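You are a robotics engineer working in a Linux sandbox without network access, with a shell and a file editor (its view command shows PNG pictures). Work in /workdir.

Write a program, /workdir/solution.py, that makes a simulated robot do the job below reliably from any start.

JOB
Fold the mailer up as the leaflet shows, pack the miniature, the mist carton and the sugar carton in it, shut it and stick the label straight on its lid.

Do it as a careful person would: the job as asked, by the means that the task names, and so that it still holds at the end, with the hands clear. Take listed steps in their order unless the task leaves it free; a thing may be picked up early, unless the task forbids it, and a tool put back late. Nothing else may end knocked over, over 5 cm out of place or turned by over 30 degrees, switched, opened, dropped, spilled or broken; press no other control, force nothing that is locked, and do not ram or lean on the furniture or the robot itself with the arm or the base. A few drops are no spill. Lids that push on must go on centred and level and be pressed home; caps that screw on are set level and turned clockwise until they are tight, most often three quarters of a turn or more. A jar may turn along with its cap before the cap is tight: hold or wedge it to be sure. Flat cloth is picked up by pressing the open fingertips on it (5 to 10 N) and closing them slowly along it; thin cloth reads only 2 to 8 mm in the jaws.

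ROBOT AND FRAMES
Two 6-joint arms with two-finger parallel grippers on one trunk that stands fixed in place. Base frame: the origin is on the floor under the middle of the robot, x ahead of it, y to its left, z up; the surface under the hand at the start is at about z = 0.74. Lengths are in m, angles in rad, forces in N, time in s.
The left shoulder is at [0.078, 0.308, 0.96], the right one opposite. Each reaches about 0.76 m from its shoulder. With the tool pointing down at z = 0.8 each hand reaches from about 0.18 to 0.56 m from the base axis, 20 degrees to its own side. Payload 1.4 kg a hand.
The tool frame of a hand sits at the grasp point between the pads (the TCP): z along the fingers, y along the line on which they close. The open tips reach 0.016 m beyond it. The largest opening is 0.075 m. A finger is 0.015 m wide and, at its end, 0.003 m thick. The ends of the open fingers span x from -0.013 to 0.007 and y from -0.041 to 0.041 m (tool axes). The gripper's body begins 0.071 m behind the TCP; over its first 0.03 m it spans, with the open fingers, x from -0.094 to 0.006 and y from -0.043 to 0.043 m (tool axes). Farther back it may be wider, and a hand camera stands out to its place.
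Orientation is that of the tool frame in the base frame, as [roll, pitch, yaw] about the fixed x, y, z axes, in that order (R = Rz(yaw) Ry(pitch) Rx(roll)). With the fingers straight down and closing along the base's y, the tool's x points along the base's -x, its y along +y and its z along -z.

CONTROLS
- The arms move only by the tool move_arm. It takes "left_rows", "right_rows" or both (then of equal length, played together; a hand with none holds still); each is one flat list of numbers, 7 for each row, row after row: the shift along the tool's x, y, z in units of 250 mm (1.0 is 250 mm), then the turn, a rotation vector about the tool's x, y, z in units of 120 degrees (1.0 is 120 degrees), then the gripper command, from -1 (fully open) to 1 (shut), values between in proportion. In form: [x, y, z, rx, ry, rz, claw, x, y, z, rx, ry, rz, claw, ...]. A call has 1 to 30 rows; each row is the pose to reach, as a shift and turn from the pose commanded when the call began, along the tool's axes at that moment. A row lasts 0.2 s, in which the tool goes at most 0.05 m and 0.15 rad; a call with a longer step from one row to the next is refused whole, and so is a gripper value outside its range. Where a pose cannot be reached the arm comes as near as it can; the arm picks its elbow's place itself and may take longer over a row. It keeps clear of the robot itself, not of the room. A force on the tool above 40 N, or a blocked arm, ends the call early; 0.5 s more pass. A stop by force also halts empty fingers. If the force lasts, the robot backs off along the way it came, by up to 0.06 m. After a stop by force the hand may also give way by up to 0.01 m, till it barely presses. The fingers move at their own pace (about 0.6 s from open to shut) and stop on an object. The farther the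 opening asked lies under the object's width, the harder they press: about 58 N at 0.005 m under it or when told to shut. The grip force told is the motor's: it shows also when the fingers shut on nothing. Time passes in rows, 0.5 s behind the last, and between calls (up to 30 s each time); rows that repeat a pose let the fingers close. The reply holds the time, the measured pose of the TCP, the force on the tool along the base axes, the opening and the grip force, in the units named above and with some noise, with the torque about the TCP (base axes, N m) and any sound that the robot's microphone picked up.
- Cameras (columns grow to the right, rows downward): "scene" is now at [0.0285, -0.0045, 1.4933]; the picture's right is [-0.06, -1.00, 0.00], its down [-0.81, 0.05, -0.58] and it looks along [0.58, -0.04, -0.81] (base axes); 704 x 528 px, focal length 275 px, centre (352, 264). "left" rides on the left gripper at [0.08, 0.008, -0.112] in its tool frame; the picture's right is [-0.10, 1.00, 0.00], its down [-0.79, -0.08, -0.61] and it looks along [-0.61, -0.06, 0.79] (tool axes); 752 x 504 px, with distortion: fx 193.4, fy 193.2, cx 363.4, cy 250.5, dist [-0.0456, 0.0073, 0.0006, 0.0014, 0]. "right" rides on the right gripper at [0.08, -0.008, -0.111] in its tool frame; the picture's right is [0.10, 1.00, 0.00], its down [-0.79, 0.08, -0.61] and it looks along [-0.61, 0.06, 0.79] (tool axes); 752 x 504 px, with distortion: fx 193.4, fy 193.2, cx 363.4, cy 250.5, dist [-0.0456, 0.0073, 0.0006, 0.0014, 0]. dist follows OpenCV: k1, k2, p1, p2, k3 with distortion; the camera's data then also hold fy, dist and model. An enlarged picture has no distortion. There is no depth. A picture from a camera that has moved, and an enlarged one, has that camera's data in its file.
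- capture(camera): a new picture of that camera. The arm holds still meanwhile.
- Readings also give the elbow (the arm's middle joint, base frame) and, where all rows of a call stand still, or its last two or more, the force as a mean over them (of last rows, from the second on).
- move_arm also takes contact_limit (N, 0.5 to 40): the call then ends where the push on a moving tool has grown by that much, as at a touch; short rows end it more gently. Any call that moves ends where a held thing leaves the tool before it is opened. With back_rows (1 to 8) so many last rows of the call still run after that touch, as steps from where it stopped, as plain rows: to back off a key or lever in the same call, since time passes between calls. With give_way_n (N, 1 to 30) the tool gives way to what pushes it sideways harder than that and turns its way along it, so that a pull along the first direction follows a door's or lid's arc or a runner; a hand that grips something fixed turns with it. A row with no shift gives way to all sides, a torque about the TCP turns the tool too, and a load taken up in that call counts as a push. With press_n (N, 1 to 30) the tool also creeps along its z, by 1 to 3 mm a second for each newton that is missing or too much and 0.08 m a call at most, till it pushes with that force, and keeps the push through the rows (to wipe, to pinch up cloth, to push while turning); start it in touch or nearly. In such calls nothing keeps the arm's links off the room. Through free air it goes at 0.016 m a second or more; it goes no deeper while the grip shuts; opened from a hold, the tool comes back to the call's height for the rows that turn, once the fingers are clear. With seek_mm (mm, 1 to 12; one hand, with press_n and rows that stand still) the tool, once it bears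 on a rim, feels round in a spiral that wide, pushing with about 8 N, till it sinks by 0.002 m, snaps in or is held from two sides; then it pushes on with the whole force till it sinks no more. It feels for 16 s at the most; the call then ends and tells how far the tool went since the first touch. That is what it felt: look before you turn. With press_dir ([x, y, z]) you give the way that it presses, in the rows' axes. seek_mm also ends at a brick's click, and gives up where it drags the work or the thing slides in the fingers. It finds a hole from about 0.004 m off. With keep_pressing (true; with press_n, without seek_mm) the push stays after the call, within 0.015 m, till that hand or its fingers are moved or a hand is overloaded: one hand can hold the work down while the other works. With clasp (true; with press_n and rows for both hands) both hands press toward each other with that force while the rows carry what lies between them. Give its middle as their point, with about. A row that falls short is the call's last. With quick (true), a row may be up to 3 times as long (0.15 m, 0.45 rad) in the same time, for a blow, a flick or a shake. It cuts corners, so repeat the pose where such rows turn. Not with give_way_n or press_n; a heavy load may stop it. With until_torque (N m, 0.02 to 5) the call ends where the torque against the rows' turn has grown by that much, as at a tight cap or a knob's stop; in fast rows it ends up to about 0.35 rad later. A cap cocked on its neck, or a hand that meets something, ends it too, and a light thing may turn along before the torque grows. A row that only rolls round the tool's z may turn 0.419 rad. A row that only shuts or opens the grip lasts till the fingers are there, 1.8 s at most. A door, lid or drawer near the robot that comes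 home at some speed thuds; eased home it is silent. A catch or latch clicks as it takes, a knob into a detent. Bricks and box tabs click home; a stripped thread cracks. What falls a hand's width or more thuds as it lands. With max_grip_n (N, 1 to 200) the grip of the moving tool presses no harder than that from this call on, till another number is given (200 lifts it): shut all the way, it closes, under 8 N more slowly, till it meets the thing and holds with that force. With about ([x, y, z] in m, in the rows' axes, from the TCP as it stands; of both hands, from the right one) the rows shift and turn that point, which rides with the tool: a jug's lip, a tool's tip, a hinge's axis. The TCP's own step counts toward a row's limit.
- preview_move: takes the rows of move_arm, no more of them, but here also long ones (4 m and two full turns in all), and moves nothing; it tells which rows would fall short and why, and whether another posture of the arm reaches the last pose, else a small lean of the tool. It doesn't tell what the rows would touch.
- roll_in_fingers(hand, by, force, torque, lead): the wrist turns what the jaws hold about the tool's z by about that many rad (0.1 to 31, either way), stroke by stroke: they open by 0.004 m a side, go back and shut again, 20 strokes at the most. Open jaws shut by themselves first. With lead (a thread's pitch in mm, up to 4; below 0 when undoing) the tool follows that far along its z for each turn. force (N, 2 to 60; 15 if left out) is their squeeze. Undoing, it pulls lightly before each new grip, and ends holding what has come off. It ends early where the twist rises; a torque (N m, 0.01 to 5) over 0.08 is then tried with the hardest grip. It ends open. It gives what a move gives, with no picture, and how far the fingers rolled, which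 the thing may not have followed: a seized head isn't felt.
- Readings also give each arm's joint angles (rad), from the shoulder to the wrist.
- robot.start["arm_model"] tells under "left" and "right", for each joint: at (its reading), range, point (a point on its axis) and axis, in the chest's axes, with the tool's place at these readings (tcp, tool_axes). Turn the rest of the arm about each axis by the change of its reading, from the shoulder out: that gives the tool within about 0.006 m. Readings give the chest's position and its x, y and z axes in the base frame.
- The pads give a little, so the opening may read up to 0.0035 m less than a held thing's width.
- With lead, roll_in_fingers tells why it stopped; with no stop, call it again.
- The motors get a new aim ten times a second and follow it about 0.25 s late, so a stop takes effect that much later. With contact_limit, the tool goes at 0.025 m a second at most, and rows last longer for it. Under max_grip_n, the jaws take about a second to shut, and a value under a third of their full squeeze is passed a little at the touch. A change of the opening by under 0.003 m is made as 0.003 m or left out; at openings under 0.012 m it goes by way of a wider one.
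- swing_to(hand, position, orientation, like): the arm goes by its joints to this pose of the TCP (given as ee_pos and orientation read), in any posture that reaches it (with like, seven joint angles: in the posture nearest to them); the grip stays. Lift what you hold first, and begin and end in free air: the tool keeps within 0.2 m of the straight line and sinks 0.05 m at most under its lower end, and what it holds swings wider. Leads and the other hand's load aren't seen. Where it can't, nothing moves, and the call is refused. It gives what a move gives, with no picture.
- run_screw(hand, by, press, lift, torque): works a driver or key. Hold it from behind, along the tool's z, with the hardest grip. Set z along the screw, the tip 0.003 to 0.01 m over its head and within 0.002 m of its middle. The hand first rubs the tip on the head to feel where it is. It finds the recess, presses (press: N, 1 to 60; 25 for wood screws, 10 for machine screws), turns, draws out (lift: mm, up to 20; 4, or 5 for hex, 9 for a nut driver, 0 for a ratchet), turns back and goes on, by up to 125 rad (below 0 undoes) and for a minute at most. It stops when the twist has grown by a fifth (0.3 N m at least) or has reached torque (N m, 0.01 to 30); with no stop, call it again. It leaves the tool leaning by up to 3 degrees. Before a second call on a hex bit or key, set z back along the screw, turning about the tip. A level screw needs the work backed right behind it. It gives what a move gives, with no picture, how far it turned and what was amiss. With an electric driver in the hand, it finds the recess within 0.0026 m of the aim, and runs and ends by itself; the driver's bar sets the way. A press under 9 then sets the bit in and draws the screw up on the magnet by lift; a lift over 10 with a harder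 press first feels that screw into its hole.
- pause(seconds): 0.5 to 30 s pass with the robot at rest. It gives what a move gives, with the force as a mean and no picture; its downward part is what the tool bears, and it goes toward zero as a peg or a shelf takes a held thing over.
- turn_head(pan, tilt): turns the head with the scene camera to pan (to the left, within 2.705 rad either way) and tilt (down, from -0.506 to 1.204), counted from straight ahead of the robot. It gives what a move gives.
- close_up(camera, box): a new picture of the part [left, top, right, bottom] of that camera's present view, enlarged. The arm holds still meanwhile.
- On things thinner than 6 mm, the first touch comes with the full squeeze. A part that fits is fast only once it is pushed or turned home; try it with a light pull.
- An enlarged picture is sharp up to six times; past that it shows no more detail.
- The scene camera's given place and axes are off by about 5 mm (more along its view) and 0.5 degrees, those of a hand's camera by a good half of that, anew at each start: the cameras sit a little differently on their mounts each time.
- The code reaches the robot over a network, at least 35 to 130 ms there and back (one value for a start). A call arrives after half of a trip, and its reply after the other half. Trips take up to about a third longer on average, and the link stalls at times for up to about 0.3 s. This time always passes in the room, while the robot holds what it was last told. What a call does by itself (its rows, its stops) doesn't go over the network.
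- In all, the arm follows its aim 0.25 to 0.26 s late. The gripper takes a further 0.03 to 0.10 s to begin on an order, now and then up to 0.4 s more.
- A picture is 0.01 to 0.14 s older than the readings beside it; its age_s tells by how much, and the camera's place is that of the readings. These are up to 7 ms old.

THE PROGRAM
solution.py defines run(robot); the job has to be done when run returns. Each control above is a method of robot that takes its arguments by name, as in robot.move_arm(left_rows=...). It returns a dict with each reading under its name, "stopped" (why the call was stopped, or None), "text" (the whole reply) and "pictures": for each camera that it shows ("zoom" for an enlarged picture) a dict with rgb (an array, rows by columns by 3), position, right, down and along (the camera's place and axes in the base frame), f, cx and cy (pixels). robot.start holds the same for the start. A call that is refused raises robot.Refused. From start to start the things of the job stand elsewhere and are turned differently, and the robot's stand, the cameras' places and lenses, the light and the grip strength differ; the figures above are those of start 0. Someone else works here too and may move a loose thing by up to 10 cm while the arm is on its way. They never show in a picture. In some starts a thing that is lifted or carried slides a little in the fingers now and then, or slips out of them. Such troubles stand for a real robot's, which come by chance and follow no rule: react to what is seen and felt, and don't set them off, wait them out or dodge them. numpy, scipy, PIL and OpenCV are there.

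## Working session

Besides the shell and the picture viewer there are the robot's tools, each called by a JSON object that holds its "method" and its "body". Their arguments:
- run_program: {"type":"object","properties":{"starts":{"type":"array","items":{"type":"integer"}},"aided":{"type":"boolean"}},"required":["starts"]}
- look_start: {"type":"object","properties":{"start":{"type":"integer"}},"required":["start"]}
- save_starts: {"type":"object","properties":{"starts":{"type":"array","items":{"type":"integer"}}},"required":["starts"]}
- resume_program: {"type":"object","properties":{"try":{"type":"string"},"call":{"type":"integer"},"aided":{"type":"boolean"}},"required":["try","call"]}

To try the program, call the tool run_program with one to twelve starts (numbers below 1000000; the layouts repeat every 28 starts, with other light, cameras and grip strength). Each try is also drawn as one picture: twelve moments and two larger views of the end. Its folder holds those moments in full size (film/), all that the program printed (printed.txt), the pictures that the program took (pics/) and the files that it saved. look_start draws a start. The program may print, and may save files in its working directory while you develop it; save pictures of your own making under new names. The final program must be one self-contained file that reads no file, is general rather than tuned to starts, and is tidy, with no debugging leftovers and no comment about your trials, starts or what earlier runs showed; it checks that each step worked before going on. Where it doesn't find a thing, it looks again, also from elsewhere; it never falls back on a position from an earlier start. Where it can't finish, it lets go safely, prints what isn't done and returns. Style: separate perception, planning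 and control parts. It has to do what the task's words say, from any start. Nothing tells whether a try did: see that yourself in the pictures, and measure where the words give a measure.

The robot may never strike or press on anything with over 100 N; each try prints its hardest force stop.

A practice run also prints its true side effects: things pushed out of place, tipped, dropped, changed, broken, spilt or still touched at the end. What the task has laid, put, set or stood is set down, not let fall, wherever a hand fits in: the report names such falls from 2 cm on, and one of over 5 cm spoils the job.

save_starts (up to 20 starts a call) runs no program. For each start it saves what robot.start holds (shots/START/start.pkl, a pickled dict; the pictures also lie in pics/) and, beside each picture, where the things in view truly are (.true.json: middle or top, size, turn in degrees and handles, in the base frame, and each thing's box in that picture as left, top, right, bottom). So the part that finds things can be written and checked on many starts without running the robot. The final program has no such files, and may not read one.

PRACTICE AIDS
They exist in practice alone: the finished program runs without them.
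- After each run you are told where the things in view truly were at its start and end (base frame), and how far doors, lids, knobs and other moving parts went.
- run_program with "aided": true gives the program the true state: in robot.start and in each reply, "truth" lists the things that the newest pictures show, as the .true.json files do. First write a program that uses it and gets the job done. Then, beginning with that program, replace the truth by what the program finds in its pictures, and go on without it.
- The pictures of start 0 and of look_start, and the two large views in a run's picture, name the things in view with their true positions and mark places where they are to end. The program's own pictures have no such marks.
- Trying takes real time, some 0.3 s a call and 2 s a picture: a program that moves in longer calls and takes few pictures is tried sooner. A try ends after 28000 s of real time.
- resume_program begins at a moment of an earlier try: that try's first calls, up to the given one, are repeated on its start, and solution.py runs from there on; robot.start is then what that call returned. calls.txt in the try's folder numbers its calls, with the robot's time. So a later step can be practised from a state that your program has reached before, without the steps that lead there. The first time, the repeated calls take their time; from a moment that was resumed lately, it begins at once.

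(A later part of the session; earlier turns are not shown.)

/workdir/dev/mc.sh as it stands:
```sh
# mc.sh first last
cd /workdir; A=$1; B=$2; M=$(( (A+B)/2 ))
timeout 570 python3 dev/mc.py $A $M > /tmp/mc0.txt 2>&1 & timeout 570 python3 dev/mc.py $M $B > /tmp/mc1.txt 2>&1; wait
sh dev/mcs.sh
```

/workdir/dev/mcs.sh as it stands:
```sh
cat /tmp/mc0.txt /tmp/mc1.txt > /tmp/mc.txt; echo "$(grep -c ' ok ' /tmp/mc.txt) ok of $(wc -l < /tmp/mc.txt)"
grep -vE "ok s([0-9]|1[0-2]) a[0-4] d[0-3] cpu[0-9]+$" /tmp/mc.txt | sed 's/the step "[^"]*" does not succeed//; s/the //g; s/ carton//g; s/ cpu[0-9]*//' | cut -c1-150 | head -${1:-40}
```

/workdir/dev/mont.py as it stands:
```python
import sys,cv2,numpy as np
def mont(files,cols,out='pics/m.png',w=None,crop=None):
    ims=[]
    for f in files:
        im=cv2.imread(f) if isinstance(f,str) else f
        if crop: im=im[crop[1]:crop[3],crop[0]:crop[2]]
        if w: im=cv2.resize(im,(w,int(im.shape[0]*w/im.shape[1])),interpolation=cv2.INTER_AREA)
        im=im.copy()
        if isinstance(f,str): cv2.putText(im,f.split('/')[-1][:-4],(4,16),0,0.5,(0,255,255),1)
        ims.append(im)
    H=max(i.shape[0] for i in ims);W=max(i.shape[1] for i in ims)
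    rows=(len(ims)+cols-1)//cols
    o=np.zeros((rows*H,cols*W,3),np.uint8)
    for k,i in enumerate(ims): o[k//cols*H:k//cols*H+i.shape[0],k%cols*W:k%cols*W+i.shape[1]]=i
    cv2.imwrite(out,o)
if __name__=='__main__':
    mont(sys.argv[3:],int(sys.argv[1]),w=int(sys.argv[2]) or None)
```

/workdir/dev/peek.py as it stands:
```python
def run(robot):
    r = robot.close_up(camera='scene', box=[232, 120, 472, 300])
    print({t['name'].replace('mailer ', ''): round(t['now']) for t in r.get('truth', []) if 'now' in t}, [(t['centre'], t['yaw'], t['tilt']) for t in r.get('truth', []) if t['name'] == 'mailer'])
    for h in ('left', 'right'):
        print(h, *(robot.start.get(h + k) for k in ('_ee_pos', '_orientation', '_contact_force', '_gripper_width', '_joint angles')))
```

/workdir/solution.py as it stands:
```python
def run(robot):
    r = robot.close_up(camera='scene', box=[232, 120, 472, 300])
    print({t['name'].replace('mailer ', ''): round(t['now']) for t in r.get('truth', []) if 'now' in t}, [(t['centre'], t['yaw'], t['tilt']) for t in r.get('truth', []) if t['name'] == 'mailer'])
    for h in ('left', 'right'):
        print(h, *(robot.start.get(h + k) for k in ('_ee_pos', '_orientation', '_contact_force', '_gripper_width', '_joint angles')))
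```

```bash
cd /workdir; grep -E "MIS 0\.(0[89]|[1-9])" runs/0[789]*/out.txt | cut -c1-150; (sh dev/mc.sh 400 460 > /tmp/mc_all.txt 2>&1 &) ; cp dev/peek.py solution.py
```

```text
runs/075_start10/out.txt: 600 obs tL=77 iL=102 oR=0 |-112,65,-122 t17 F~38 oL~15 tL~0 iL~0 feR~93 beR~98 moved 9,129,113 MIS 0.25
runs/075_start10/out.txt: 611 obs |-55,16,-88 t26 Lid~-19 oL~90 moved -57,98,-44 MIS 0.36
runs/075_start10/out.txt: 618 obs |-58,-0,-85 t26 moved 2,13,-3 MIS 0.35
runs/075_start10/out.txt: 625 obs |-57,-3,-85 t26 MIS 0.35
runs/075_start10/out.txt: 632 obs |-58,-4,-86 t26 MIS 0.35
runs/075_start10/out.txt: 639 obs |-59,-5,-86 t26 MIS 0.35
runs/075_start10/out.txt: 646 obs |-59,-5,-86 t26 MIS 0.35
runs/075_start10/out.txt: 653 obs |-58,-12,-83 t26 MIS 0.35
runs/075_start10/out.txt: 660 obs |-60,-12,-86 t26 MIS 0.35
runs/075_start10/out.txt: 667 obs |-61,-12,-87 t26 MIS 0.35
runs/075_start10/out.txt: 674 obs |-62,-13,-87 t26 MIS 0.35
runs/075_start10/out.txt: 681 obs |-61,-16,-86 t26 MIS 0.35
runs/075_start10/out.txt: 688 obs |-61,-15,-86 t26 MIS 0.35
runs/075_start10/out.txt: 693 obs |-63,-14,-88 t26 oR~99 MIS 0.30
runs/075_start10/out.txt: 700 obs |-64,-16,-87 t26 F~18 B~82 Lid~10 tL~2 iL~0 MIS 0.30
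runs/075_start10/out.txt: 709 obs |17,110,-165 t26 F~18 B~82 tL~2 iL~0 feR~48 oR~112 moved 40,-55,78 MIS 0.22
runs/075_start10/out.txt: 720 obs |25,113,-158 t26 F~18 B~82 tL~2 iL~0 feR~48 oR~110 moved -21,1,-7 MIS 0.54
runs/075_start10/out.txt: 734 obs |-65,-11,-90 t26 F~18 B~69 Lid~24 tL~2 iL~0 feR~48 moved 53,53,-67 MIS 0.31
runs/075_start10/out.txt: 741 obs |-66,-12,-90 t26 F~18 B~68 Lid~24 Fl~10 tL~2 iL~0 MIS 0.26
runs/075_start10/out.txt: 748 obs |-67,-11,-90 t26 F~18 B~68 Lid~25 Fl~10 tL~2 iL~0 MIS 0.26
runs/075_start10/out.txt: 759 obs |-67,-12,-90 t26 F~18 B~68 Lid~25 Fl~10 tL~1 iL~0 MIS 0.26
runs/075_start10/out.txt: 769 obs |-67,-12,-90 t26 MIS 0.26
runs/075_start10/out.txt: 776 obs |-67,-11,-90 t26 MIS 0.26
runs/075_start10/out.txt: 783 obs |-67,-11,-90 t26 MIS 0.26
runs/075_start10/out.txt: 790 obs |-66,-11,-90 t26 MIS 0.26
runs/075_start10/out.txt: 797 obs |-66,-11,-90 t26 MIS 0.26
runs/075_start10/out.txt: 804 obs |-66,-10,-90 t26 MIS 0.26
runs/075_start10/out.txt: 811 obs |-66,-11,-90 t26 MIS 0.26
runs/075_start10/out.txt: 818 obs |-66,-10,-91 t26 MIS 0.26
runs/075_start10/out.txt: 825 obs |-66,-11,-91 t26 MIS 0.26
runs/075_start10/out.txt: 830 obs |-66,-10,-91 t26 MIS 0.26
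runs/075_start10/out.txt: 837 obs |-66,-10,-91 t26 MIS 0.26
runs/075_start10/out.txt: 844 obs |-64,-10,-91 t26 MIS 0.26
runs/075_start10/out.txt: 851 obs |-64,-10,-91 t26 MIS 0.26
runs/075_start10/out.txt: 858 obs |-64,-9,-91 t26 MIS 0.26
runs/075_start10/out.txt: 865 obs |-63,-9,-91 t26 MIS 0.26
runs/075_start10/out.txt: 872 obs |-63,-9,-92 t26 MIS 0.26
runs/075_start10/out.txt: 879 obs |-63,-8,-92 t26 MIS 0.26
runs/075_start10/out.txt: 886 obs |-61,-8,-92 t26 F~18 B~66 Lid~24 tL~4 iL~0 feR~44 MIS 0.25
runs/075_start10/out.txt: 893 obs |-58,-8,-93 t26 F~18 B~66 Lid~24 tL~8 iL~0 feR~44 MIS 0.33
runs/075_start10/out.txt: 916 obs F=84 B=39 Lid=-9 feR=91 |-64,12,-92 t33 F~18 B~70 Lid~28 tL~2 iL~0 feR~47 moved -79,-4,-46 MIS 0.13
runs/075_start10/out.txt: 929 obs |-73,3,-71 t33 F~18 B~70 Lid~29 tL~-12 iL~0 wL~17 feR~47 moved 3,-17,-21 MIS 0.11
runs/075_start10/out.txt: 936 obs Fl=1 |-72,3,-71 t33 F~18 B~70 Lid~29 Fl~28 tL~-12 iL~0 wL~17 MIS 0.12
runs/075_start10/out.txt: 943 obs |-72,3,-71 t33 B~70 Lid~29 Fl~28 tL~-12 iL~0 wL~17 wR~34 MIS 0.12
runs/075_start10/out.txt: 954 obs |-72,3,-71 t33 MIS 0.11
runs/075_start10/out.txt: 961 obs |-73,3,-71 t33 F~18 B~70 Lid~29 Fl~28 tL~-19 iL~0 wL~19 MIS 0.11
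runs/075_start10/out.txt: 968 obs |-71,3,-71 t33 B~70 Lid~29 Fl~28 beL~101 tL~-19 iL~0 wL~19 wR~34 MIS 0.11
runs/075_start10/out.txt: 989 obs |-71,4,-71 t33 moved 18,-34,16 MIS 0.12
runs/075_start10/out.txt: 996 obs |-71,3,-71 t33 MIS 0.12
runs/075_start10/out.txt: 1001 obs |-72,3,-71 t33 MIS 0.12
runs/075_start10/out.txt: 1008 obs |-71,4,-71 t33 F~18 B~70 Lid~28 beL~102 tL~-20 iL~0 wL~18 feR~46 MIS 0.11
runs/075_start10/out.txt: 1015 obs |-71,3,-71 t33 B~70 Lid~28 Fl~29 beL~101 tL~-20 iL~0 wL~20 wR~34 MIS 0.11
runs/075_start10/out.txt: 1036 obs |-71,4,-71 t33 moved 19,-34,15 MIS 0.12
runs/075_start10/out.txt: 1043 obs |-71,4,-71 t33 F~18 B~70 Lid~28 beL~101 tL~-20 iL~0 wL~22 feR~45 MIS 0.11
runs/075_start10/out.txt: 1050 obs |-71,4,-71 t33 B~70 Lid~28 Fl~29 beL~101 tL~-20 iL~0 wL~22 wR~35 MIS 0.11
runs/075_start10/out.txt: 1071 obs |-71,3,-71 t33 moved 18,-33,16 MIS 0.11
runs/075_start10/out.txt: 1078 obs |-71,3,-71 t33 F~18 B~70 Lid~28 beL~102 tL~-20 iL~0 wL~21 feR~46 MIS 0.11
runs/075_start10/out.txt: 1085 obs |-71,3,-71 t33 B~70 Lid~28 Fl~30 beL~102 tL~-20 iL~0 wL~21 wR~36 MIS 0.11
runs/075_start10/out.txt: 1106 obs |-70,3,-71 t33 moved 18,-34,15 MIS 0.11
runs/075_start10/out.txt: 1113 obs |-71,3,-71 t33 F~18 B~70 Lid~28 beL~101 tL~-21 iL~0 wL~21 feR~46 MIS 0.11
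runs/075_start10/out.txt: 1120 obs |-71,3,-71 t33 B~70 Lid~28 Fl~29 beL~100 tL~-21 iL~0 wL~21 wR~34 MIS 0.11
runs/075_start10/out.txt: 1141 obs |-71,3,-71 t33 moved 18,-34,15 MIS 0.12
runs/075_start10/out.txt: 1148 obs |-72,4,-71 t33 F~18 B~70 Lid~28 beL~100 tL~-22 iL~0 wL~20 feR~45 MIS 0.11
runs/075_start10/out.txt: 1155 obs |-71,3,-71 t33 B~70 Lid~28 Fl~30 beL~102 tL~-22 iL~0 wL~20 wR~34 MIS 0.11
runs/075_start10/out.txt: 1176 obs |-71,3,-71 t33 moved 18,-34,16 MIS 0.12
runs/075_start10/out.txt: 1183 obs |-71,3,-71 t33 F~18 B~70 Lid~28 beL~102 tL~-22 iL~0 wL~20 feR~44 MIS 0.11
runs/075_start10/out.txt: 1190 obs |-71,3,-71 t33 B~70 Lid~28 Fl~30 beL~102 tL~-22 iL~0 wL~20 wR~34 MIS 0.11
runs/075_start10/out.txt: 1211 obs |-71,2,-71 t33 moved 18,-33,16 MIS 0.12
runs/075_start10/out.txt: 1218 obs |-70,1,-71 t33 F~18 B~70 Lid~30 beL~102 tL~-22 iL~0 wL~22 feR~44 MIS 0.11
runs/075_start10/out.txt: 1225 obs |-71,1,-71 t33 B~70 Lid~30 Fl~28 beL~102 tL~-22 iL~0 wL~22 wR~34 MIS 0.11
runs/075_start10/out.txt: 1246 obs |-71,1,-71 t33 moved 18,-32,15 MIS 0.12
runs/075_start10/out.txt: 1253 obs |-71,1,-71 t33 F~18 B~70 Lid~30 Fl~28 beL~102 tL~-22 iL~0 wL~20 MIS 0.11
runs/075_start10/out.txt: 1260 obs |-71,2,-71 t33 B~70 Lid~30 Fl~28 beL~102 tL~-22 iL~0 wL~20 wR~34 MIS 0.11
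runs/075_start10/out.txt: 1281 obs |-71,2,-71 t33 moved 18,-33,15 MIS 0.12
runs/075_start10/out.txt: 1288 obs |-71,2,-71 t33 F~18 B~70 Lid~30 Fl~28 beL~101 tL~-22 iL~0 wL~20 MIS 0.11
runs/075_start10/out.txt: 1295 obs |-71,2,-71 t33 B~70 Lid~30 Fl~28 beL~101 tL~-22 iL~0 wL~20 wR~34 MIS 0.11
runs/075_start10/out.txt: 1316 obs |-71,1,-70 t33 moved 18,-33,15 MIS 0.11
runs/075_start10/out.txt: 1323 obs |-71,2,-71 t33 F~18 B~70 Lid~30 Fl~28 beL~100 tL~-23 iL~0 wL~20 MIS 0.11
runs/075_start10/out.txt: 1330 obs |-72,2,-71 t33 B~70 Lid~30 Fl~28 beL~100 tL~-24 iL~0 wL~20 wR~34 MIS 0.11
runs/075_start10/out.txt: 1351 obs |-72,2,-71 t33 moved 19,-33,15 MIS 0.11
runs/075_start10/out.txt: 1358 obs |-72,2,-71 t33 MIS 0.11
runs/075_start10/out.txt: 1363 obs |-72,2,-71 t33 MIS 0.12
runs/075_start17/out.txt: 535 obs F=86 |-24,-14,-1 t17 moved 24,4,0 MIS 0.13
runs/075_start17/out.txt: 546 obs feR=76 |-3,-30,1 t40 Lid~-16 oL~-26 feR~94 moved 3,21,0 MIS 0.26
runs/075_start17/out.txt: 555 obs feL=83 |-10,-26,3 t30 F~70 B~0 Lid~-16 oL~-26 beR~106 moved 8,-10,-1 MIS 0.17
runs/075_start17/out.txt: 562 obs |-9,-22,3 t27 F~70 B~0 Lid~-16 oL~-26 beR~104 MIS 0.17
runs/075_start17/out.txt: 569 obs |-15,-25,1 t27 oL~-26 MIS 0.12
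runs/075_start17/out.txt: 576 obs |-15,-25,1 t27 oL~-26 MIS 0.12
runs/075_start17/out.txt: 589 obs |0,-30,2 t39 F~70 feR~94 moved -16,7,1 MIS 0.26
runs/075_start17/out.txt: 598 obs |-8,-27,3 t31 F~70 B~0 Lid~-16 oL~-26 beR~103 moved 9,-9,-1 MIS 0.17
runs/075_start17/out.txt: 605 obs |-11,-20,3 t28 F~72 B~0 Lid~-16 oL~-26 beR~105 moved 3,-8,0 MIS 0.17
runs/075_start17/out.txt: 612 obs |-8,-17,3 t25 F~70 B~0 Lid~-16 oL~-26 beR~101 moved -3,-7,1 MIS 0.17
runs/075_start17/out.txt: 623 obs F=82 |-5,-21,2 t39 F~70 B~0 Lid~-16 oL~-26 feR~94 moved -5,-1,4 MIS 0.30
runs/075_start17/out.txt: 667 obs F=86 |-7,-14,3 t22 B~0 Lid~-16 oL~-26 beR~100 moved 2,-14,-0 MIS 0.15
runs/075_start17/out.txt: 674 obs |-6,-13,2 t22 B~0 Lid~-16 oL~-26 moved -2,-6,1 MIS 0.17
runs/075_start17/out.txt: 681 obs F=84 |-6,-12,2 t25 F~94 B~0 Lid~-16 oL~-26 moved -1,-6,3 MIS 0.17
runs/075_start17/out.txt: 692 obs B=38 |-5,-14,1 t38 F~94 B~0 Lid~-16 feL~94 oL~-26 moved -2,-8,9 MIS 0.23
runs/075_start17/out.txt: 746 obs |-9,-19,3 t30 F~94 B~0 Lid~-16 feL~94 oL~-26 beR~104 moved 6,-2,-1 MIS 0.17
runs/075_start17/out.txt: 753 obs |-13,-18,2 t28 feL~94 oL~-26 feR~86 MIS 0.17
runs/075_start17/out.txt: 764 obs |-5,-13,1 t38 F~94 feR~86 moved -9,-3,1 MIS 0.17
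runs/075_start17/out.txt: 771 obs |-6,-19,3 t30 F~94 B~0 Lid~-16 oL~-26 beR~102 MIS 0.17
runs/075_start17/out.txt: 778 obs |-12,-18,2 t27 oL~-26 feR~86 beR~104 moved 6,-2,2 MIS 0.18
runs/075_start17/out.txt: 789 obs |-4,-11,1 t39 F~94 feR~86 moved -9,-1,-0 MIS 0.17
runs/075_start17/out.txt: 796 obs |-7,-17,3 t31 F~94 B~0 Lid~-16 oL~-26 beR~102 moved 7,2,-1 MIS 0.17
runs/075_start17/out.txt: 803 obs feL=87 |-4,-19,4 t32 F~94 B~0 Lid~-16 oL~-26 beR~101 MIS 0.17
runs/075_start17/out.txt: 810 obs |-18,-17,1 t27 oL~-26 feR~86 moved 13,-4,3 MIS 0.18
runs/075_start17/out.txt: 817 obs |-14,-19,1 t31 oL~-26 feR~86 MIS 0.16
runs/075_start17/out.txt: 828 obs |-4,-11,1 t38 F~94 feR~86 moved -10,-6,-1 MIS 0.17
runs/075_start17/out.txt: 835 obs |-4,-18,3 t33 F~94 B~0 Lid~-16 oL~-26 beR~100 MIS 0.17
runs/075_start17/out.txt: 842 obs |-11,-18,2 t30 oL~-26 feR~89 beR~105 moved 7,-1,1 MIS 0.16
runs/075_start17/out.txt: 849 obs |-13,-19,1 t31 oL~-26 feR~89 MIS 0.16
runs/075_start17/out.txt: 860 obs |-5,-12,1 t38 F~96 feR~89 moved -8,-5,-1 MIS 0.16
runs/075_start17/out.txt: 867 obs |-5,-19,3 t33 F~96 B~0 Lid~-16 oL~-26 beR~100 MIS 0.16
runs/075_start17/out.txt: 874 obs |2,-19,5 t37 F~96 B~0 Lid~-16 oL~-26 moved -5,1,-1 MIS 0.16
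runs/075_start17/out.txt: 881 obs |-16,-18,2 t28 oL~-26 feR~89 moved 18,-4,3 MIS 0.16
runs/075_start17/out.txt: 888 obs |-15,-19,1 t33 oL~-26 feR~89 MIS 0.15
runs/075_start17/out.txt: 899 obs |-5,-10,1 t38 F~96 feR~89 moved -10,-7,-1 MIS 0.16
runs/075_start17/out.txt: 906 obs |-6,-18,4 t33 F~96 B~0 Lid~-16 oL~-26 beR~102 MIS 0.16
runs/075_start17/out.txt: 913 obs |-13,-16,2 t28 oL~-26 feR~89 moved 7,-3,2 MIS 0.16
runs/075_start17/out.txt: 920 obs |-15,-18,2 t31 oL~-26 feR~89 MIS 0.15
runs/075_start17/out.txt: 931 obs |-4,-8,1 t38 F~96 feR~89 moved -10,-9,1 MIS 0.16
runs/075_start17/out.txt: 938 obs |-9,-17,3 t31 F~96 B~0 Lid~-16 oL~-26 beR~104 moved 6,5,-2 MIS 0.18
runs/075_start17/out.txt: 945 obs |-5,-17,3 t33 F~96 B~0 Lid~-16 oL~-26 beR~102 MIS 0.18
runs/075_start17/out.txt: 952 obs |-17,-17,1 t29 oL~-26 feR~89 moved 12,-2,3 MIS 0.17
runs/075_start17/out.txt: 959 obs |-16,-11,1 t33 oL~-26 feR~89 MIS 0.16
runs/075_start17/out.txt: 970 obs |-5,-9,1 t37 feR~89 moved -11,-1,-0 MIS 0.15
runs/075_start17/out.txt: 977 obs |-6,-8,1 t37 feR~89 beR~100 MIS 0.15
runs/075_start17/out.txt: 982 obs |-4,-5,1 t37 Lid~-9 oL~-22 feR~89 MIS 0.13
runs/075_start17/out.txt: 989 obs |-2,-16,4 t30 B~0 oL~-22 moved -1,7,-3 MIS 0.13
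runs/075_start17/out.txt: 996 obs |-2,-7,2 t36 B~0 oL~-22 moved -0,-5,2 MIS 0.15
runs/075_start17/out.txt: 1003 obs |2,-14,5 t32 B~0 oL~-22 MIS 0.12
runs/075_start17/out.txt: 1010 obs |1,-14,5 t32 B~0 oL~-22 MIS 0.13
runs/075_start17/out.txt: 1020 obs |-1,-6,3 t36 B~0 oL~-22 moved 2,-7,3 MIS 0.12
runs/075_start17/out.txt: 1027 obs |-1,-14,4 t31 B~0 oL~-22 MIS 0.11
runs/075_start17/out.txt: 1034 obs |-16,-13,1 t25 oL~-22 feR~89 moved 14,-2,3 MIS 0.12
runs/075_start17/out.txt: 1041 obs |-16,-14,0 t28 oL~-22 feR~89 MIS 0.11
runs/075_start17/out.txt: 1052 obs |-3,-2,1 t37 feR~89 moved -12,-8,-1 MIS 0.13
runs/075_start17/out.txt: 1059 obs |-5,-14,4 t28 B~0 oL~-22 beR~101 moved 4,6,-2 MIS 0.14
runs/075_start17/out.txt: 1066 obs |-8,-8,2 t32 B~0 oL~-22 beR~102 MIS 0.13
runs/075_start17/out.txt: 1073 obs feL=90 |-11,-8,1 t31 B~0 oL~-22 beR~105 moved 6,-2,2 MIS 0.13
runs/075_start17/out.txt: 1080 obs |-10,-8,1 t31 B~0 oL~-22 beR~103 MIS 0.13
runs/075_start17/out.txt: 1090 obs |-13,-7,2 t26 B~0 oL~-22 beR~105 MIS 0.15
runs/075_start17/out.txt: 1097 obs |-20,-10,1 t24 oL~-22 feR~89 moved 7,2,1 MIS 0.15
runs/075_start17/out.txt: 1104 obs |-21,-9,0 t24 oL~-22 feR~89 MIS 0.15
runs/075_start17/out.txt: 1115 obs |-4,-2,0 t38 feR~89 moved -18,-3,-1 MIS 0.12
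runs/075_start17/out.txt: 1122 obs |-10,-8,2 t25 B~0 oL~-22 beR~102 moved 7,-2,-1 MIS 0.14
runs/075_start17/out.txt: 1129 obs |-18,-11,1 t25 oL~-22 feR~89 moved 7,3,1 MIS 0.14
runs/075_start17/out.txt: 1136 obs |-18,-11,1 t25 oL~-22 feR~89 MIS 0.13
runs/075_start17/out.txt: 1147 obs |-4,-1,1 t38 feR~89 moved -15,-6,-0 MIS 0.11
runs/075_start17/out.txt: 1154 obs |-14,-6,2 t22 B~0 oL~-22 beR~106 moved 10,-3,-1 MIS 0.16
runs/075_start17/out.txt: 1161 obs |-16,-6,1 t21 B~0 oL~-22 beR~108 MIS 0.17
runs/075_start17/out.txt: 1168 obs |-20,-9,0 t21 oL~-22 feR~89 MIS 0.16
runs/075_start17/out.txt: 1179 obs |-6,-3,-0 t37 feR~89 moved -15,-2,-0 MIS 0.11
runs/075_start17/out.txt: 1186 obs |-14,-5,2 t23 B~0 oL~-22 beR~106 moved 9,-5,-1 MIS 0.15
runs/075_start17/out.txt: 1193 obs |-14,-7,1 t21 B~0 oL~-22 beR~106 MIS 0.17
runs/075_start17/out.txt: 1200 obs |-15,-9,1 t21 oL~-22 feR~89 MIS 0.16
runs/075_start17/out.txt: 1211 obs |-6,-1,0 t38 feR~89 moved -10,-2,1 MIS 0.12
runs/075_start17/out.txt: 1218 obs |-10,-8,2 t27 B~0 oL~-22 feR~89 MIS 0.14
runs/075_start17/out.txt: 1225 obs |-20,-6,1 t23 oL~-22 feR~89 moved 9,-2,1 MIS 0.16
runs/075_start17/out.txt: 1232 obs |-23,-9,0 t22 oL~-22 feR~89 MIS 0.16
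runs/075_start17/out.txt: 1243 obs |-2,0,1 t38 F~96 feR~89 moved -20,-4,-2 MIS 0.12
runs/075_start17/out.txt: 1250 obs |-11,-9,2 t30 F~96 B~0 oL~-22 beR~104 moved 9,5,0 MIS 0.13
runs/075_start17/out.txt: 1257 obs |-12,-7,1 t30 F~96 B~0 oL~-22 beR~104 moved 5,-2,2 MIS 0.14
runs/075_start17/out.txt: 1264 obs |-21,-9,1 t24 oL~-22 feR~90 moved 9,1,1 MIS 0.15
runs/075_start17/out.txt: 1271 obs |-19,-8,1 t24 oL~-22 feR~90 MIS 0.15
runs/075_start17/out.txt: 1282 obs |-5,-2,1 t38 feR~90 moved -15,-2,-1 MIS 0.12
runs/075_start17/out.txt: 1289 obs |-16,-8,1 t26 B~0 oL~-22 beR~107 moved 11,-0,0 MIS 0.15
runs/075_start17/out.txt: 1296 obs |-15,-4,1 t22 B~0 oL~-22 beR~107 MIS 0.17
runs/075_start17/out.txt: 1303 obs |-23,-7,1 t21 oL~-22 moved 7,3,1 MIS 0.17
runs/075_start17/out.txt: 1310 obs |-24,-7,1 t21 oL~-22 feR~87 MIS 0.17
runs/075_start17/out.txt: 1321 obs |-6,-1,-0 t38 feR~87 moved -17,-0,-0 MIS 0.12
runs/075_start17/out.txt: 1328 obs |-3,1,1 t38 feR~87 MIS 0.11
runs/075_start17/out.txt: 1333 obs |-2,3,1 t38 Lid~-6 oL~-18 feR~87 MIS 0.11
runs/075_start2/out.txt: 1006 obs MIS 0.33
runs/075_start2/out.txt: 1080 obs MIS 0.31
runs/075_start2/out.txt: 1193 obs MIS 0.32
runs/075_start7/out.txt: 601 obs beL=87 oL=77 tL=43 iL=76 feR=80 beR=82 |45,-15,24 beL~98 oL~15 tL~0 iL~0 feR~90 beR~96 moved -40,39,-29 MIS 0.18
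runs/075_start7/out.txt: 612 obs |-2,-29,0 t28 Lid~-3 oL~58 moved 32,17,24 MIS 0.17
runs/075_start7/out.txt: 619 obs beL=84 oL=49 tL=39 iL=67 |-2,-29,0 t28 B~99 Lid~-4 beL~100 iL~2 MIS 0.17
runs/075_start7/out.txt: 626 obs |-2,-29,-0 t28 beL~100 iL~2 MIS 0.14
runs/075_start7/out.txt: 647 obs |-2,-27,-0 t27 moved 2,23,-7 MIS 0.17
runs/075_start7/out.txt: 654 obs |-2,-27,-0 t27 B~97 Lid~-2 beL~102 iL~6 MIS 0.17
runs/075_start7/out.txt: 661 obs |-2,-27,-1 t27 beL~102 iL~6 MIS 0.14
runs/075_start7/out.txt: 682 obs |-2,-29,-0 t28 moved 1,22,-7 MIS 0.17
runs/075_start7/out.txt: 689 obs |-2,-28,-0 t28 B~98 Lid~-3 beL~100 iL~6 MIS 0.18
runs/075_start7/out.txt: 696 obs |-2,-28,-0 t28 beL~101 iL~6 MIS 0.14
runs/075_start7/out.txt: 717 obs |-2,-28,0 t29 moved 1,20,-6 MIS 0.18
runs/075_start7/out.txt: 724 obs |-2,-29,0 t29 B~98 Lid~-3 beL~100 iL~6 MIS 0.18
runs/075_start7/out.txt: 731 obs |-2,-29,0 t29 beL~100 iL~6 MIS 0.15
runs/075_start7/out.txt: 752 obs |-2,-29,-0 t29 moved 0,20,-6 MIS 0.18
runs/075_start7/out.txt: 759 obs |-1,-29,-0 t29 B~98 Lid~-3 beL~100 iL~7 MIS 0.18
runs/075_start7/out.txt: 766 obs |-1,-29,-0 t29 beL~100 iL~7 MIS 0.15
runs/075_start7/out.txt: 787 obs |-2,-29,0 t29 moved 0,20,-6 MIS 0.18
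runs/075_start7/out.txt: 794 obs |-2,-29,0 t29 B~98 Lid~-3 beL~101 iL~8 MIS 0.18
runs/075_start7/out.txt: 801 obs |-2,-29,-0 t29 beL~102 iL~8 MIS 0.15
runs/075_start7/out.txt: 822 obs |-1,-29,0 t29 moved 1,18,-6 MIS 0.18
runs/075_start7/out.txt: 829 obs |-1,-29,0 t29 B~98 Lid~-3 beL~100 iL~8 MIS 0.18
runs/075_start7/out.txt: 836 obs |-1,-29,0 t29 beL~100 iL~8 MIS 0.15
runs/075_start7/out.txt: 857 obs |-1,-29,-1 t29 moved -1,18,-6 MIS 0.18
runs/075_start7/out.txt: 864 obs |-2,-29,-1 t29 B~98 Lid~-3 beL~100 iL~9 MIS 0.18
runs/075_start7/out.txt: 871 obs |-1,-29,-1 t29 beL~100 iL~10 MIS 0.15
runs/075_start7/out.txt: 892 obs |-1,-31,-0 t31 moved 0,21,-6 MIS 0.19
runs/075_start7/out.txt: 899 obs |-1,-31,-1 t31 B~98 Lid~-3 beL~102 iL~10 MIS 0.19
runs/075_start7/out.txt: 906 obs |-2,-31,-1 t31 beL~100 iL~10 MIS 0.15
runs/075_start7/out.txt: 927 obs |-2,-30,-1 t30 moved 3,17,-6 MIS 0.18
runs/075_start7/out.txt: 934 obs |-2,-30,-1 t30 B~98 Lid~-4 beL~99 iL~10 MIS 0.19
runs/075_start7/out.txt: 941 obs |-1,-30,-1 t30 beL~100 iL~10 MIS 0.15
runs/075_start7/out.txt: 962 obs |-1,-30,0 t30 moved 2,17,-6 MIS 0.18
runs/075_start7/out.txt: 969 obs |-1,-30,0 t30 MIS 0.18
runs/075_start7/out.txt: 974 obs |-0,-30,0 t30 Lid~-4 oL~56 MIS 0.18
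runs/075_start7/out.txt: 981 obs |-0,-30,0 t30 B~98 Lid~-4 beL~100 iL~10 MIS 0.18
runs/075_start7/out.txt: 988 obs |-0,-30,0 t30 beL~100 iL~10 MIS 0.15
runs/075_start7/out.txt: 1009 obs |-2,-31,-1 t31 moved 2,19,-6 MIS 0.19
runs/075_start7/out.txt: 1016 obs |-1,-31,-1 t31 B~98 Lid~-3 beL~100 iL~11 MIS 0.19
runs/075_start7/out.txt: 1023 obs |-1,-31,-1 t31 beL~100 iL~13 MIS 0.15
runs/075_start7/out.txt: 1044 obs |-0,-31,0 t31 moved -1,15,-10 MIS 0.20
runs/075_start7/out.txt: 1051 obs |-0,-31,0 t31 B~97 Lid~-2 beL~104 iL~18 MIS 0.20
runs/075_start7/out.txt: 1058 obs |-1,-31,-1 t31 beL~104 iL~18 MIS 0.15
runs/075_start7/out.txt: 1079 obs |-2,-29,-0 t30 moved 1,19,-6 MIS 0.18
runs/075_start7/out.txt: 1086 obs |-1,-29,-0 t30 B~97 Lid~-2 beL~100 tL~24 iL~18 MIS 0.18
runs/075_start7/out.txt: 1093 obs |-2,-29,-0 t30 beL~100 tL~24 iL~18 MIS 0.15
runs/075_start7/out.txt: 1114 obs |-1,-29,-0 t29 moved 2,18,-6 MIS 0.18
runs/075_start7/out.txt: 1121 obs |-1,-29,-0 t29 B~97 Lid~-2 beL~99 tL~24 iL~18 MIS 0.18
runs/075_start7/out.txt: 1128 obs |-1,-29,-0 t29 beL~99 tL~24 iL~18 MIS 0.15
runs/075_start7/out.txt: 1149 obs |-2,-30,0 t30 moved 3,17,-6 MIS 0.18
runs/075_start7/out.txt: 1156 obs |-2,-30,0 t30 B~97 Lid~-2 beL~98 tL~25 iL~18 MIS 0.18
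runs/075_start7/out.txt: 1163 obs |-2,-30,-0 t30 beL~98 tL~26 iL~18 MIS 0.15
runs/075_start7/out.txt: 1184 obs |-2,-30,-0 t30 moved 0,17,-5 MIS 0.18
runs/075_start7/out.txt: 1191 obs |-2,-30,-0 t30 B~97 Lid~-2 beL~98 tL~25 iL~19 MIS 0.19
runs/075_start7/out.txt: 1198 obs |-1,-30,-0 t30 beL~98 tL~25 iL~19 MIS 0.15
runs/075_start7/out.txt: 1219 obs |-0,-29,-0 t30 moved -1,17,-5 MIS 0.18
runs/075_start7/out.txt: 1226 obs |-0,-29,-0 t30 B~97 Lid~-2 beL~98 tL~26 iL~19 MIS 0.18
runs/075_start7/out.txt: 1233 obs |-1,-29,-1 t30 beL~98 tL~26 iL~19 MIS 0.15
runs/075_start7/out.txt: 1254 obs |-2,-32,0 t32 moved 1,21,-6 MIS 0.19
runs/075_start7/out.txt: 1261 obs |-2,-32,-0 t32 B~96 Lid~-0 beL~98 tL~26 iL~20 MIS 0.19
runs/075_start7/out.txt: 1268 obs |-2,-32,-0 t32 beL~96 tL~26 iL~20 MIS 0.15
runs/075_start7/out.txt: 1289 obs |-1,-31,-0 t32 moved -2,15,-9 MIS 0.19
runs/075_start7/out.txt: 1298 obs |-1,-32,-0 t32 B~95 Lid~0 tL~26 iL~24 MIS 0.20
runs/075_start7/out.txt: 1305 obs |-1,-32,-1 t32 tL~24 iL~24 MIS 0.15
runs/075_start7/out.txt: 1326 obs |-1,-31,0 t31 moved -3,10,-13 MIS 0.20
runs/075_start7/out.txt: 1333 obs |-1,-31,-0 t31 MIS 0.20
runs/075_start7/out.txt: 1338 obs |-1,-30,-0 t31 Lid~2 oL~52 MIS 0.20
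runs/075_start8/out.txt: 568 obs |-14,-31,-0 t40 Lid~-16 oL~-8 feR~100 beR~100 MIS 0.30
runs/075_start8/out.txt: 575 obs |-14,-31,-0 t40 feR~100 beR~99 MIS 0.30
runs/075_start8/out.txt: 582 obs |-15,-31,-0 t40 feR~100 beR~100 MIS 0.30
runs/075_start8/out.txt: 589 obs |-15,-31,-0 t40 feR~100 beR~100 MIS 0.30
runs/075_start8/out.txt: 596 obs |-14,-31,-1 t40 feR~100 beR~100 MIS 0.30
runs/075_start8/out.txt: 603 obs |-13,-31,0 t40 feR~100 beR~100 MIS 0.30
runs/075_start8/out.txt: 610 obs |-14,-30,-0 t40 feR~100 beR~100 MIS 0.30
runs/075_start8/out.txt: 617 obs |-14,-30,-0 t40 feR~100 beR~100 MIS 0.30
runs/075_start8/out.txt: 624 obs |-14,-30,-0 t40 feR~100 beR~100 MIS 0.30
runs/075_start8/out.txt: 631 obs |-14,-30,-0 t40 feR~100 beR~100 MIS 0.30
runs/075_start8/out.txt: 638 obs |-14,-30,-0 t40 feR~100 beR~100 MIS 0.30
runs/075_start8/out.txt: 645 obs |-13,-31,0 t40 feR~100 beR~100 MIS 0.30
runs/075_start8/out.txt: 650 obs |-13,-31,0 t40 Lid~-16 oL~-8 feR~100 beR~100 MIS 0.30
runs/075_start8/out.txt: 657 obs |-13,-31,0 t40 feR~100 beR~100 MIS 0.30
runs/075_start8/out.txt: 664 obs |-14,-31,-0 t40 feR~100 beR~100 MIS 0.30
runs/075_start8/out.txt: 671 obs |-13,-32,0 t40 feR~100 beR~100 MIS 0.30
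runs/075_start8/out.txt: 678 obs |-14,-32,-0 t40 feR~100 beR~100 MIS 0.30
runs/075_start8/out.txt: 685 obs |-14,-32,-0 t40 feR~100 beR~100 MIS 0.30
runs/075_start8/out.txt: 692 obs |-14,-32,-0 t40 feR~100 beR~100 MIS 0.30
runs/075_start8/out.txt: 699 obs |-14,-32,-0 t40 feR~100 beR~100 MIS 0.30
runs/075_start8/out.txt: 706 obs |-14,-32,-0 t40 feR~100 beR~100 MIS 0.30
runs/075_start8/out.txt: 713 obs |-14,-32,-0 t40 feR~100 beR~100 MIS 0.30
runs/075_start8/out.txt: 720 obs |-14,-32,-0 t40 feR~100 beR~100 MIS 0.30
runs/075_start8/out.txt: 727 obs |-14,-32,-0 t40 feR~100 beR~100 MIS 0.30
runs/075_start8/out.txt: 732 obs |-14,-32,-0 t40 Lid~-16 oL~-10 feR~100 beR~100 MIS 0.30
runs/080_start15/out.txt: 575 obs feL~100 oL~15 tL~0 iL~0 beR~97 moved -20,10,-8 MIS 0.09
runs/080_start58/out.txt: 1006 obs |5,1,-1 MIS 0.08
runs/080_start59/out.txt: 621 obs |-1,-5,-1 t23 Lid~-56 oL~-4 moved -38,12,-11 MIS 0.10
runs/080_start59/out.txt: 644 obs |0,-6,-0 t23 MIS 0.09
runs/080_start59/out.txt: 651 obs |0,-9,3 t23 F~125 feL~90 moved 12,3,0 MIS 0.14
runs/080_start59/out.txt: 658 obs |-1,-5,1 t23 F~129 feL~90 MIS 0.15
runs/080_start59/out.txt: 787 obs F=81 feL=86 oL=74 tL=38 iL=78 |26,-20,24 feL~74 oL~15 tL~0 iL~0 beR~72 moved -23,37,-29 MIS 0.33
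runs/080_start59/out.txt: 798 obs |17,-23,5 t26 Lid~-10 oL~79 moved -1,3,17 MIS 0.17
runs/080_start74/out.txt: 1006 obs |1,-3,-1 MIS 0.20
runs/083_start154/out.txt: 699 obs |-46,55,-96 t26 B~78 tL~90 iL~90 beR~96 moved 20,49,95 MIS 0.30
runs/083_start154/out.txt: 710 obs |-52,47,-93 t26 B~78 Lid~-55 tL~90 iL~90 moved 3,6,-3 MIS 0.26
runs/083_start154/out.txt: 718 obs |-34,82,-106 t26 Lid~-44 oL~75 moved -1,-25,13 MIS 0.29
runs/087_start174/out.txt: 1041 obs MIS 0.16
runs/087_start174/out.txt: 1122 obs MIS 0.15
runs/098_start326/out.txt: 1014 obs MIS 0.24
```

{"method": "resume_program", "body": {"try": "105_start409", "call": 964, "aided": true}}

```text
start 409: the program ran to its end; ended at 1103 s after 1 calls; force stops 0; side effects: gs box front is still touched; gs box lid is still touched; picture: runs/108_start409/film.png
truly, at the start (base frame, m): mailer middle [0.29, -0.065, 0.741], turned -95.0 degrees; miniature middle [0.416, 0.206, 0.75], turned -114.0 degrees; mailer inside top [0.294, -0.065, 0.743], turned -95.0 degrees; mist carton middle [0.286, 0.259, 0.748], turned -9.0 degrees; sugar carton middle [0.22, 0.12, 0.748], turned 94.0 degrees; label middle [0.299, -0.44, 0.815], turned -81.0 degrees; mailer right back ear middle [0.359, -0.181, 0.741], turned to 0.0 degrees (shut 90.0, open 0.0); mailer right outer wall middle [0.279, -0.191, 0.741], turned to -0.0 degrees (shut 90.0, open 0.0); mailer right lid wing middle [0.438, -0.184, 0.741], turned to 0.0 degrees (shut 90.0, open 0.0); mailer back wall middle [0.37, -0.072, 0.741], turned to -0.0 degrees (shut 90.0, open 0.0); mailer right wall top middle [0.276, -0.228, 0.741], turned to -0.0 degrees (shut 90.0, open 0.0); mailer right inner wall middle [0.273, -0.264,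 0.741], turned to -0.0 degrees (shut 90.0, open 0.0); mailer lid middle [0.448, -0.078, 0.741], turned to -0.0 degrees (shut 90.0, open 0.0); mailer left inner wall middle [0.307, 0.134, 0.741], turned to -0.0 degrees (shut 90.0, open 0.0); mailer left wall top middle [0.304, 0.099, 0.741], turned to -0.0 degrees (shut 90.0, open 0.0); mailer right front ear middle [0.203, -0.168, 0.741], turned to -0.0 degrees (shut 90.0, open 0.0)
truly, at the end (base frame, m): mailer middle [0.393, 0.015, 0.741], turned -87.0 degrees; miniature middle [0.394, 0.02, 0.753], turned -87.0 degrees; mailer inside top [0.397, 0.015, 0.743], turned -87.0 degrees; mist carton middle [0.393, 0.016, 0.771], turned -87.0 degrees; sugar carton middle [0.394, 0.019, 0.788], turned 92.0 degrees; label middle [0.299, -0.44, 0.815], turned -81.0 degrees; mailer lid middle [0.396, 0.015, 0.823], turned to 70.4 degrees (shut 90.0, open 0.0); mailer tuck flap middle [0.352, 0.013, 0.807], turned to 104.1 degrees (shut 90.0, open 0.0); mailer left wall top middle [0.389, 0.105, 0.808], turned to 94.8 degrees (shut 90.0, open 0.0); mailer front wall middle [0.346, 0.013, 0.775], turned to 88.8 degrees (shut 90.0, open 0.0); mailer right lid wing middle [0.393, -0.063, 0.8], turned to 100.1 degrees (shut 90.0, open 0.0); mailer left lid wing middle [0.386, 0.092, 0.8], turned to 100.2 degrees (shut 90.0, open 0.0); mailer right wall top middle [0.397, -0.075, 0.809], turned to 82.1 degrees (shut 90.0, open 0.0); mailer back wall middle [0.439, 0.017, 0.775], turned to 90.8 degrees (shut 90.0, open 0.0); mailer left outer wall middle [0.389, 0.108, 0.775], turned to 89.6 degrees (shut 90.0, open 0.0); mailer left front ear middle [0.362, 0.104, 0.774], turned to 89.4 degrees (shut 90.0, open 0.0)
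truly, parts that move: mailer right back ear turns from 90 (shut) to 0 (open) degrees: 0 at the start, 0 to 164.4 on the way, 89.4 at the end; mailer right outer wall turns from 90 (shut) to 0 (open) degrees: -0 at the start, -0 to 90 on the way, 89.6 at the end; mailer right lid wing turns from 90 (shut) to 0 (open) degrees: 0 at the start, 0 to 172 on the way, 100.1 at the end; mailer back wall turns from 90 (shut) to 0 (open) degrees: -0 at the start, -0 to 91 on the way, 90.8 at the end; mailer right wall top turns from 90 (shut) to 0 (open) degrees: -0 at the start, -0.1 to 98.1 on the way, 82.1 at the end; mailer right inner wall turns from 90 (shut) to 0 (open) degrees: -0 at the start, -0 to 110.4 on the way, 97.3 at the end; mailer lid turns from 90 (shut) to 0 (open) degrees: -0 at the start, -46.9 to 70.4 on the way, 70.4 at the end; mailer left inner wall turns from 90 (shut) to 0 (open) degrees: -0 at the start, -0 to 110.2 on the way, 84.5 at the end
{'lid': 70, 'tuck flap': 104, 'left wall top': 95, 'front wall': 89, 'right lid wing': 100, 'left lid wing': 100, 'right wall top': 82, 'back wall': 91, 'left outer wall': 90, 'left front ear': 89} [([0.393, 0.015, 0.741], -87.0, 0)]
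left [0.3654, 0.1492, 0.8481] [-3.115, 1.091, 1.648] [0.8, -0.4, -1.7] 0.0298 [0.079, 0.314, 0.0, 2.265, 0.325, 0.494, -1.288]
right [0.3801, -0.0034, 0.8278] [-3.019, 0.18, -1.464] [1.9, -1.4, 20.4] 0.0663 [0.801, 0.656, 0.0, 1.557, 0.719, 1.511, -0.859]
```

```bash
cd /workdir; cat /tmp/mc_all.txt | cut -c1-200 | tail -12; cat dev/off.py | head -30 | cut -c1-220; ls runs/105_start409/pics | head -16 | tr '\n' ' '; cat runs/105_start409/pics/1028_zoom.json | tr -d ' \n' | cut -c1-500
```

```text
59 ok of 60
413 FAIL@1  s48 a2 d1 [mailer cannot be brought to its place]x4
434 ok s10 a2 d1 pushed
import sys,os,glob,json,time
for f in sorted(glob.glob('/workdir/src/*.py'))+['/workdir/dev/dbg.py']: exec(compile(open(f).read(),f,'exec'))
sys.path.insert(0,'/workdir/dev')
from mont import mont
def lastrun(): return sorted(glob.glob('/workdir/runs/*'))[-1]
def bgr(v): return cv2.cvtColor(v.rgb,cv2.COLOR_RGB2BGR)
def loadview(png):
    j=json.load(open(png[:-4]+'.json')); j['rgb']=cv2.cvtColor(cv2.imread(png),cv2.COLOR_BGR2RGB); return View(j)
def truth(i):
    T={}
    for c in ['scene','right','left']:
        for t in json.load(open(f'/workdir/shots/{i}/pics/000_{c}.true.json'))['things']: T[t['name']]=t
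    return T
def dots(im,uv,col=(0,0,255),r=1):
    for u in np.atleast_2d(uv):
        if np.abs(u).max()<3000: cv2.circle(im,tuple(np.round(u*8).astype(int)),r*8,col,-1,cv2.LINE_AA,3)
def survey(s):
    D=pickle.load(open(f'/workdir/runs/062_start{s}/survey.pkl','rb')); D['v']={k:View(p) for k,p in D['pics'].items()}
    E=Frame(*D['eye'])
    for k,v in D['v'].items():
        if v.dist is None: v.frame=E@v.frame
    D['B']=Frame(*D['blank']); return D
SV=(0,4,6,11,13,15,16)
def unpack_view(d): return View({**d,'rgb':cv2.imdecode(np.frombuffer(d['png'],np.uint8),1)})
def log(run): return pickle.load(open(glob.glob(f'/workdir/runs/{run}*/log.pkl')[0],'rb'))
class Still:
    Refused=Exception
    def __init__(s,start): s.start=start
def job(run,n):
    st=pickle.load(open(glob.glob(f'/workdir/runs/{run}/state{n}.pkl')[0],'rb')); j=Dev(Still(st['reply']))
000_left.json 000_left.png 000_right.json 000_right.png 000_scene.json 000_scene.png 004_scene.json 004_scene.png 005_zoom.json 005_zoom.png 006_zoom.json 006_zoom.png 007_zoom.json 007_zoom.png 008_zoom.json 008_zoom.png {"position":[0.0188,-0.0,1.4831],"right":[-0.0003,-1.0,0.0],"down":[-0.8905,0.0003,-0.455],"along":[0.455,-0.0001,-0.8905],"f":936.8,"cx":376.6,"cy":325.4,"age_s":0.032}
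```

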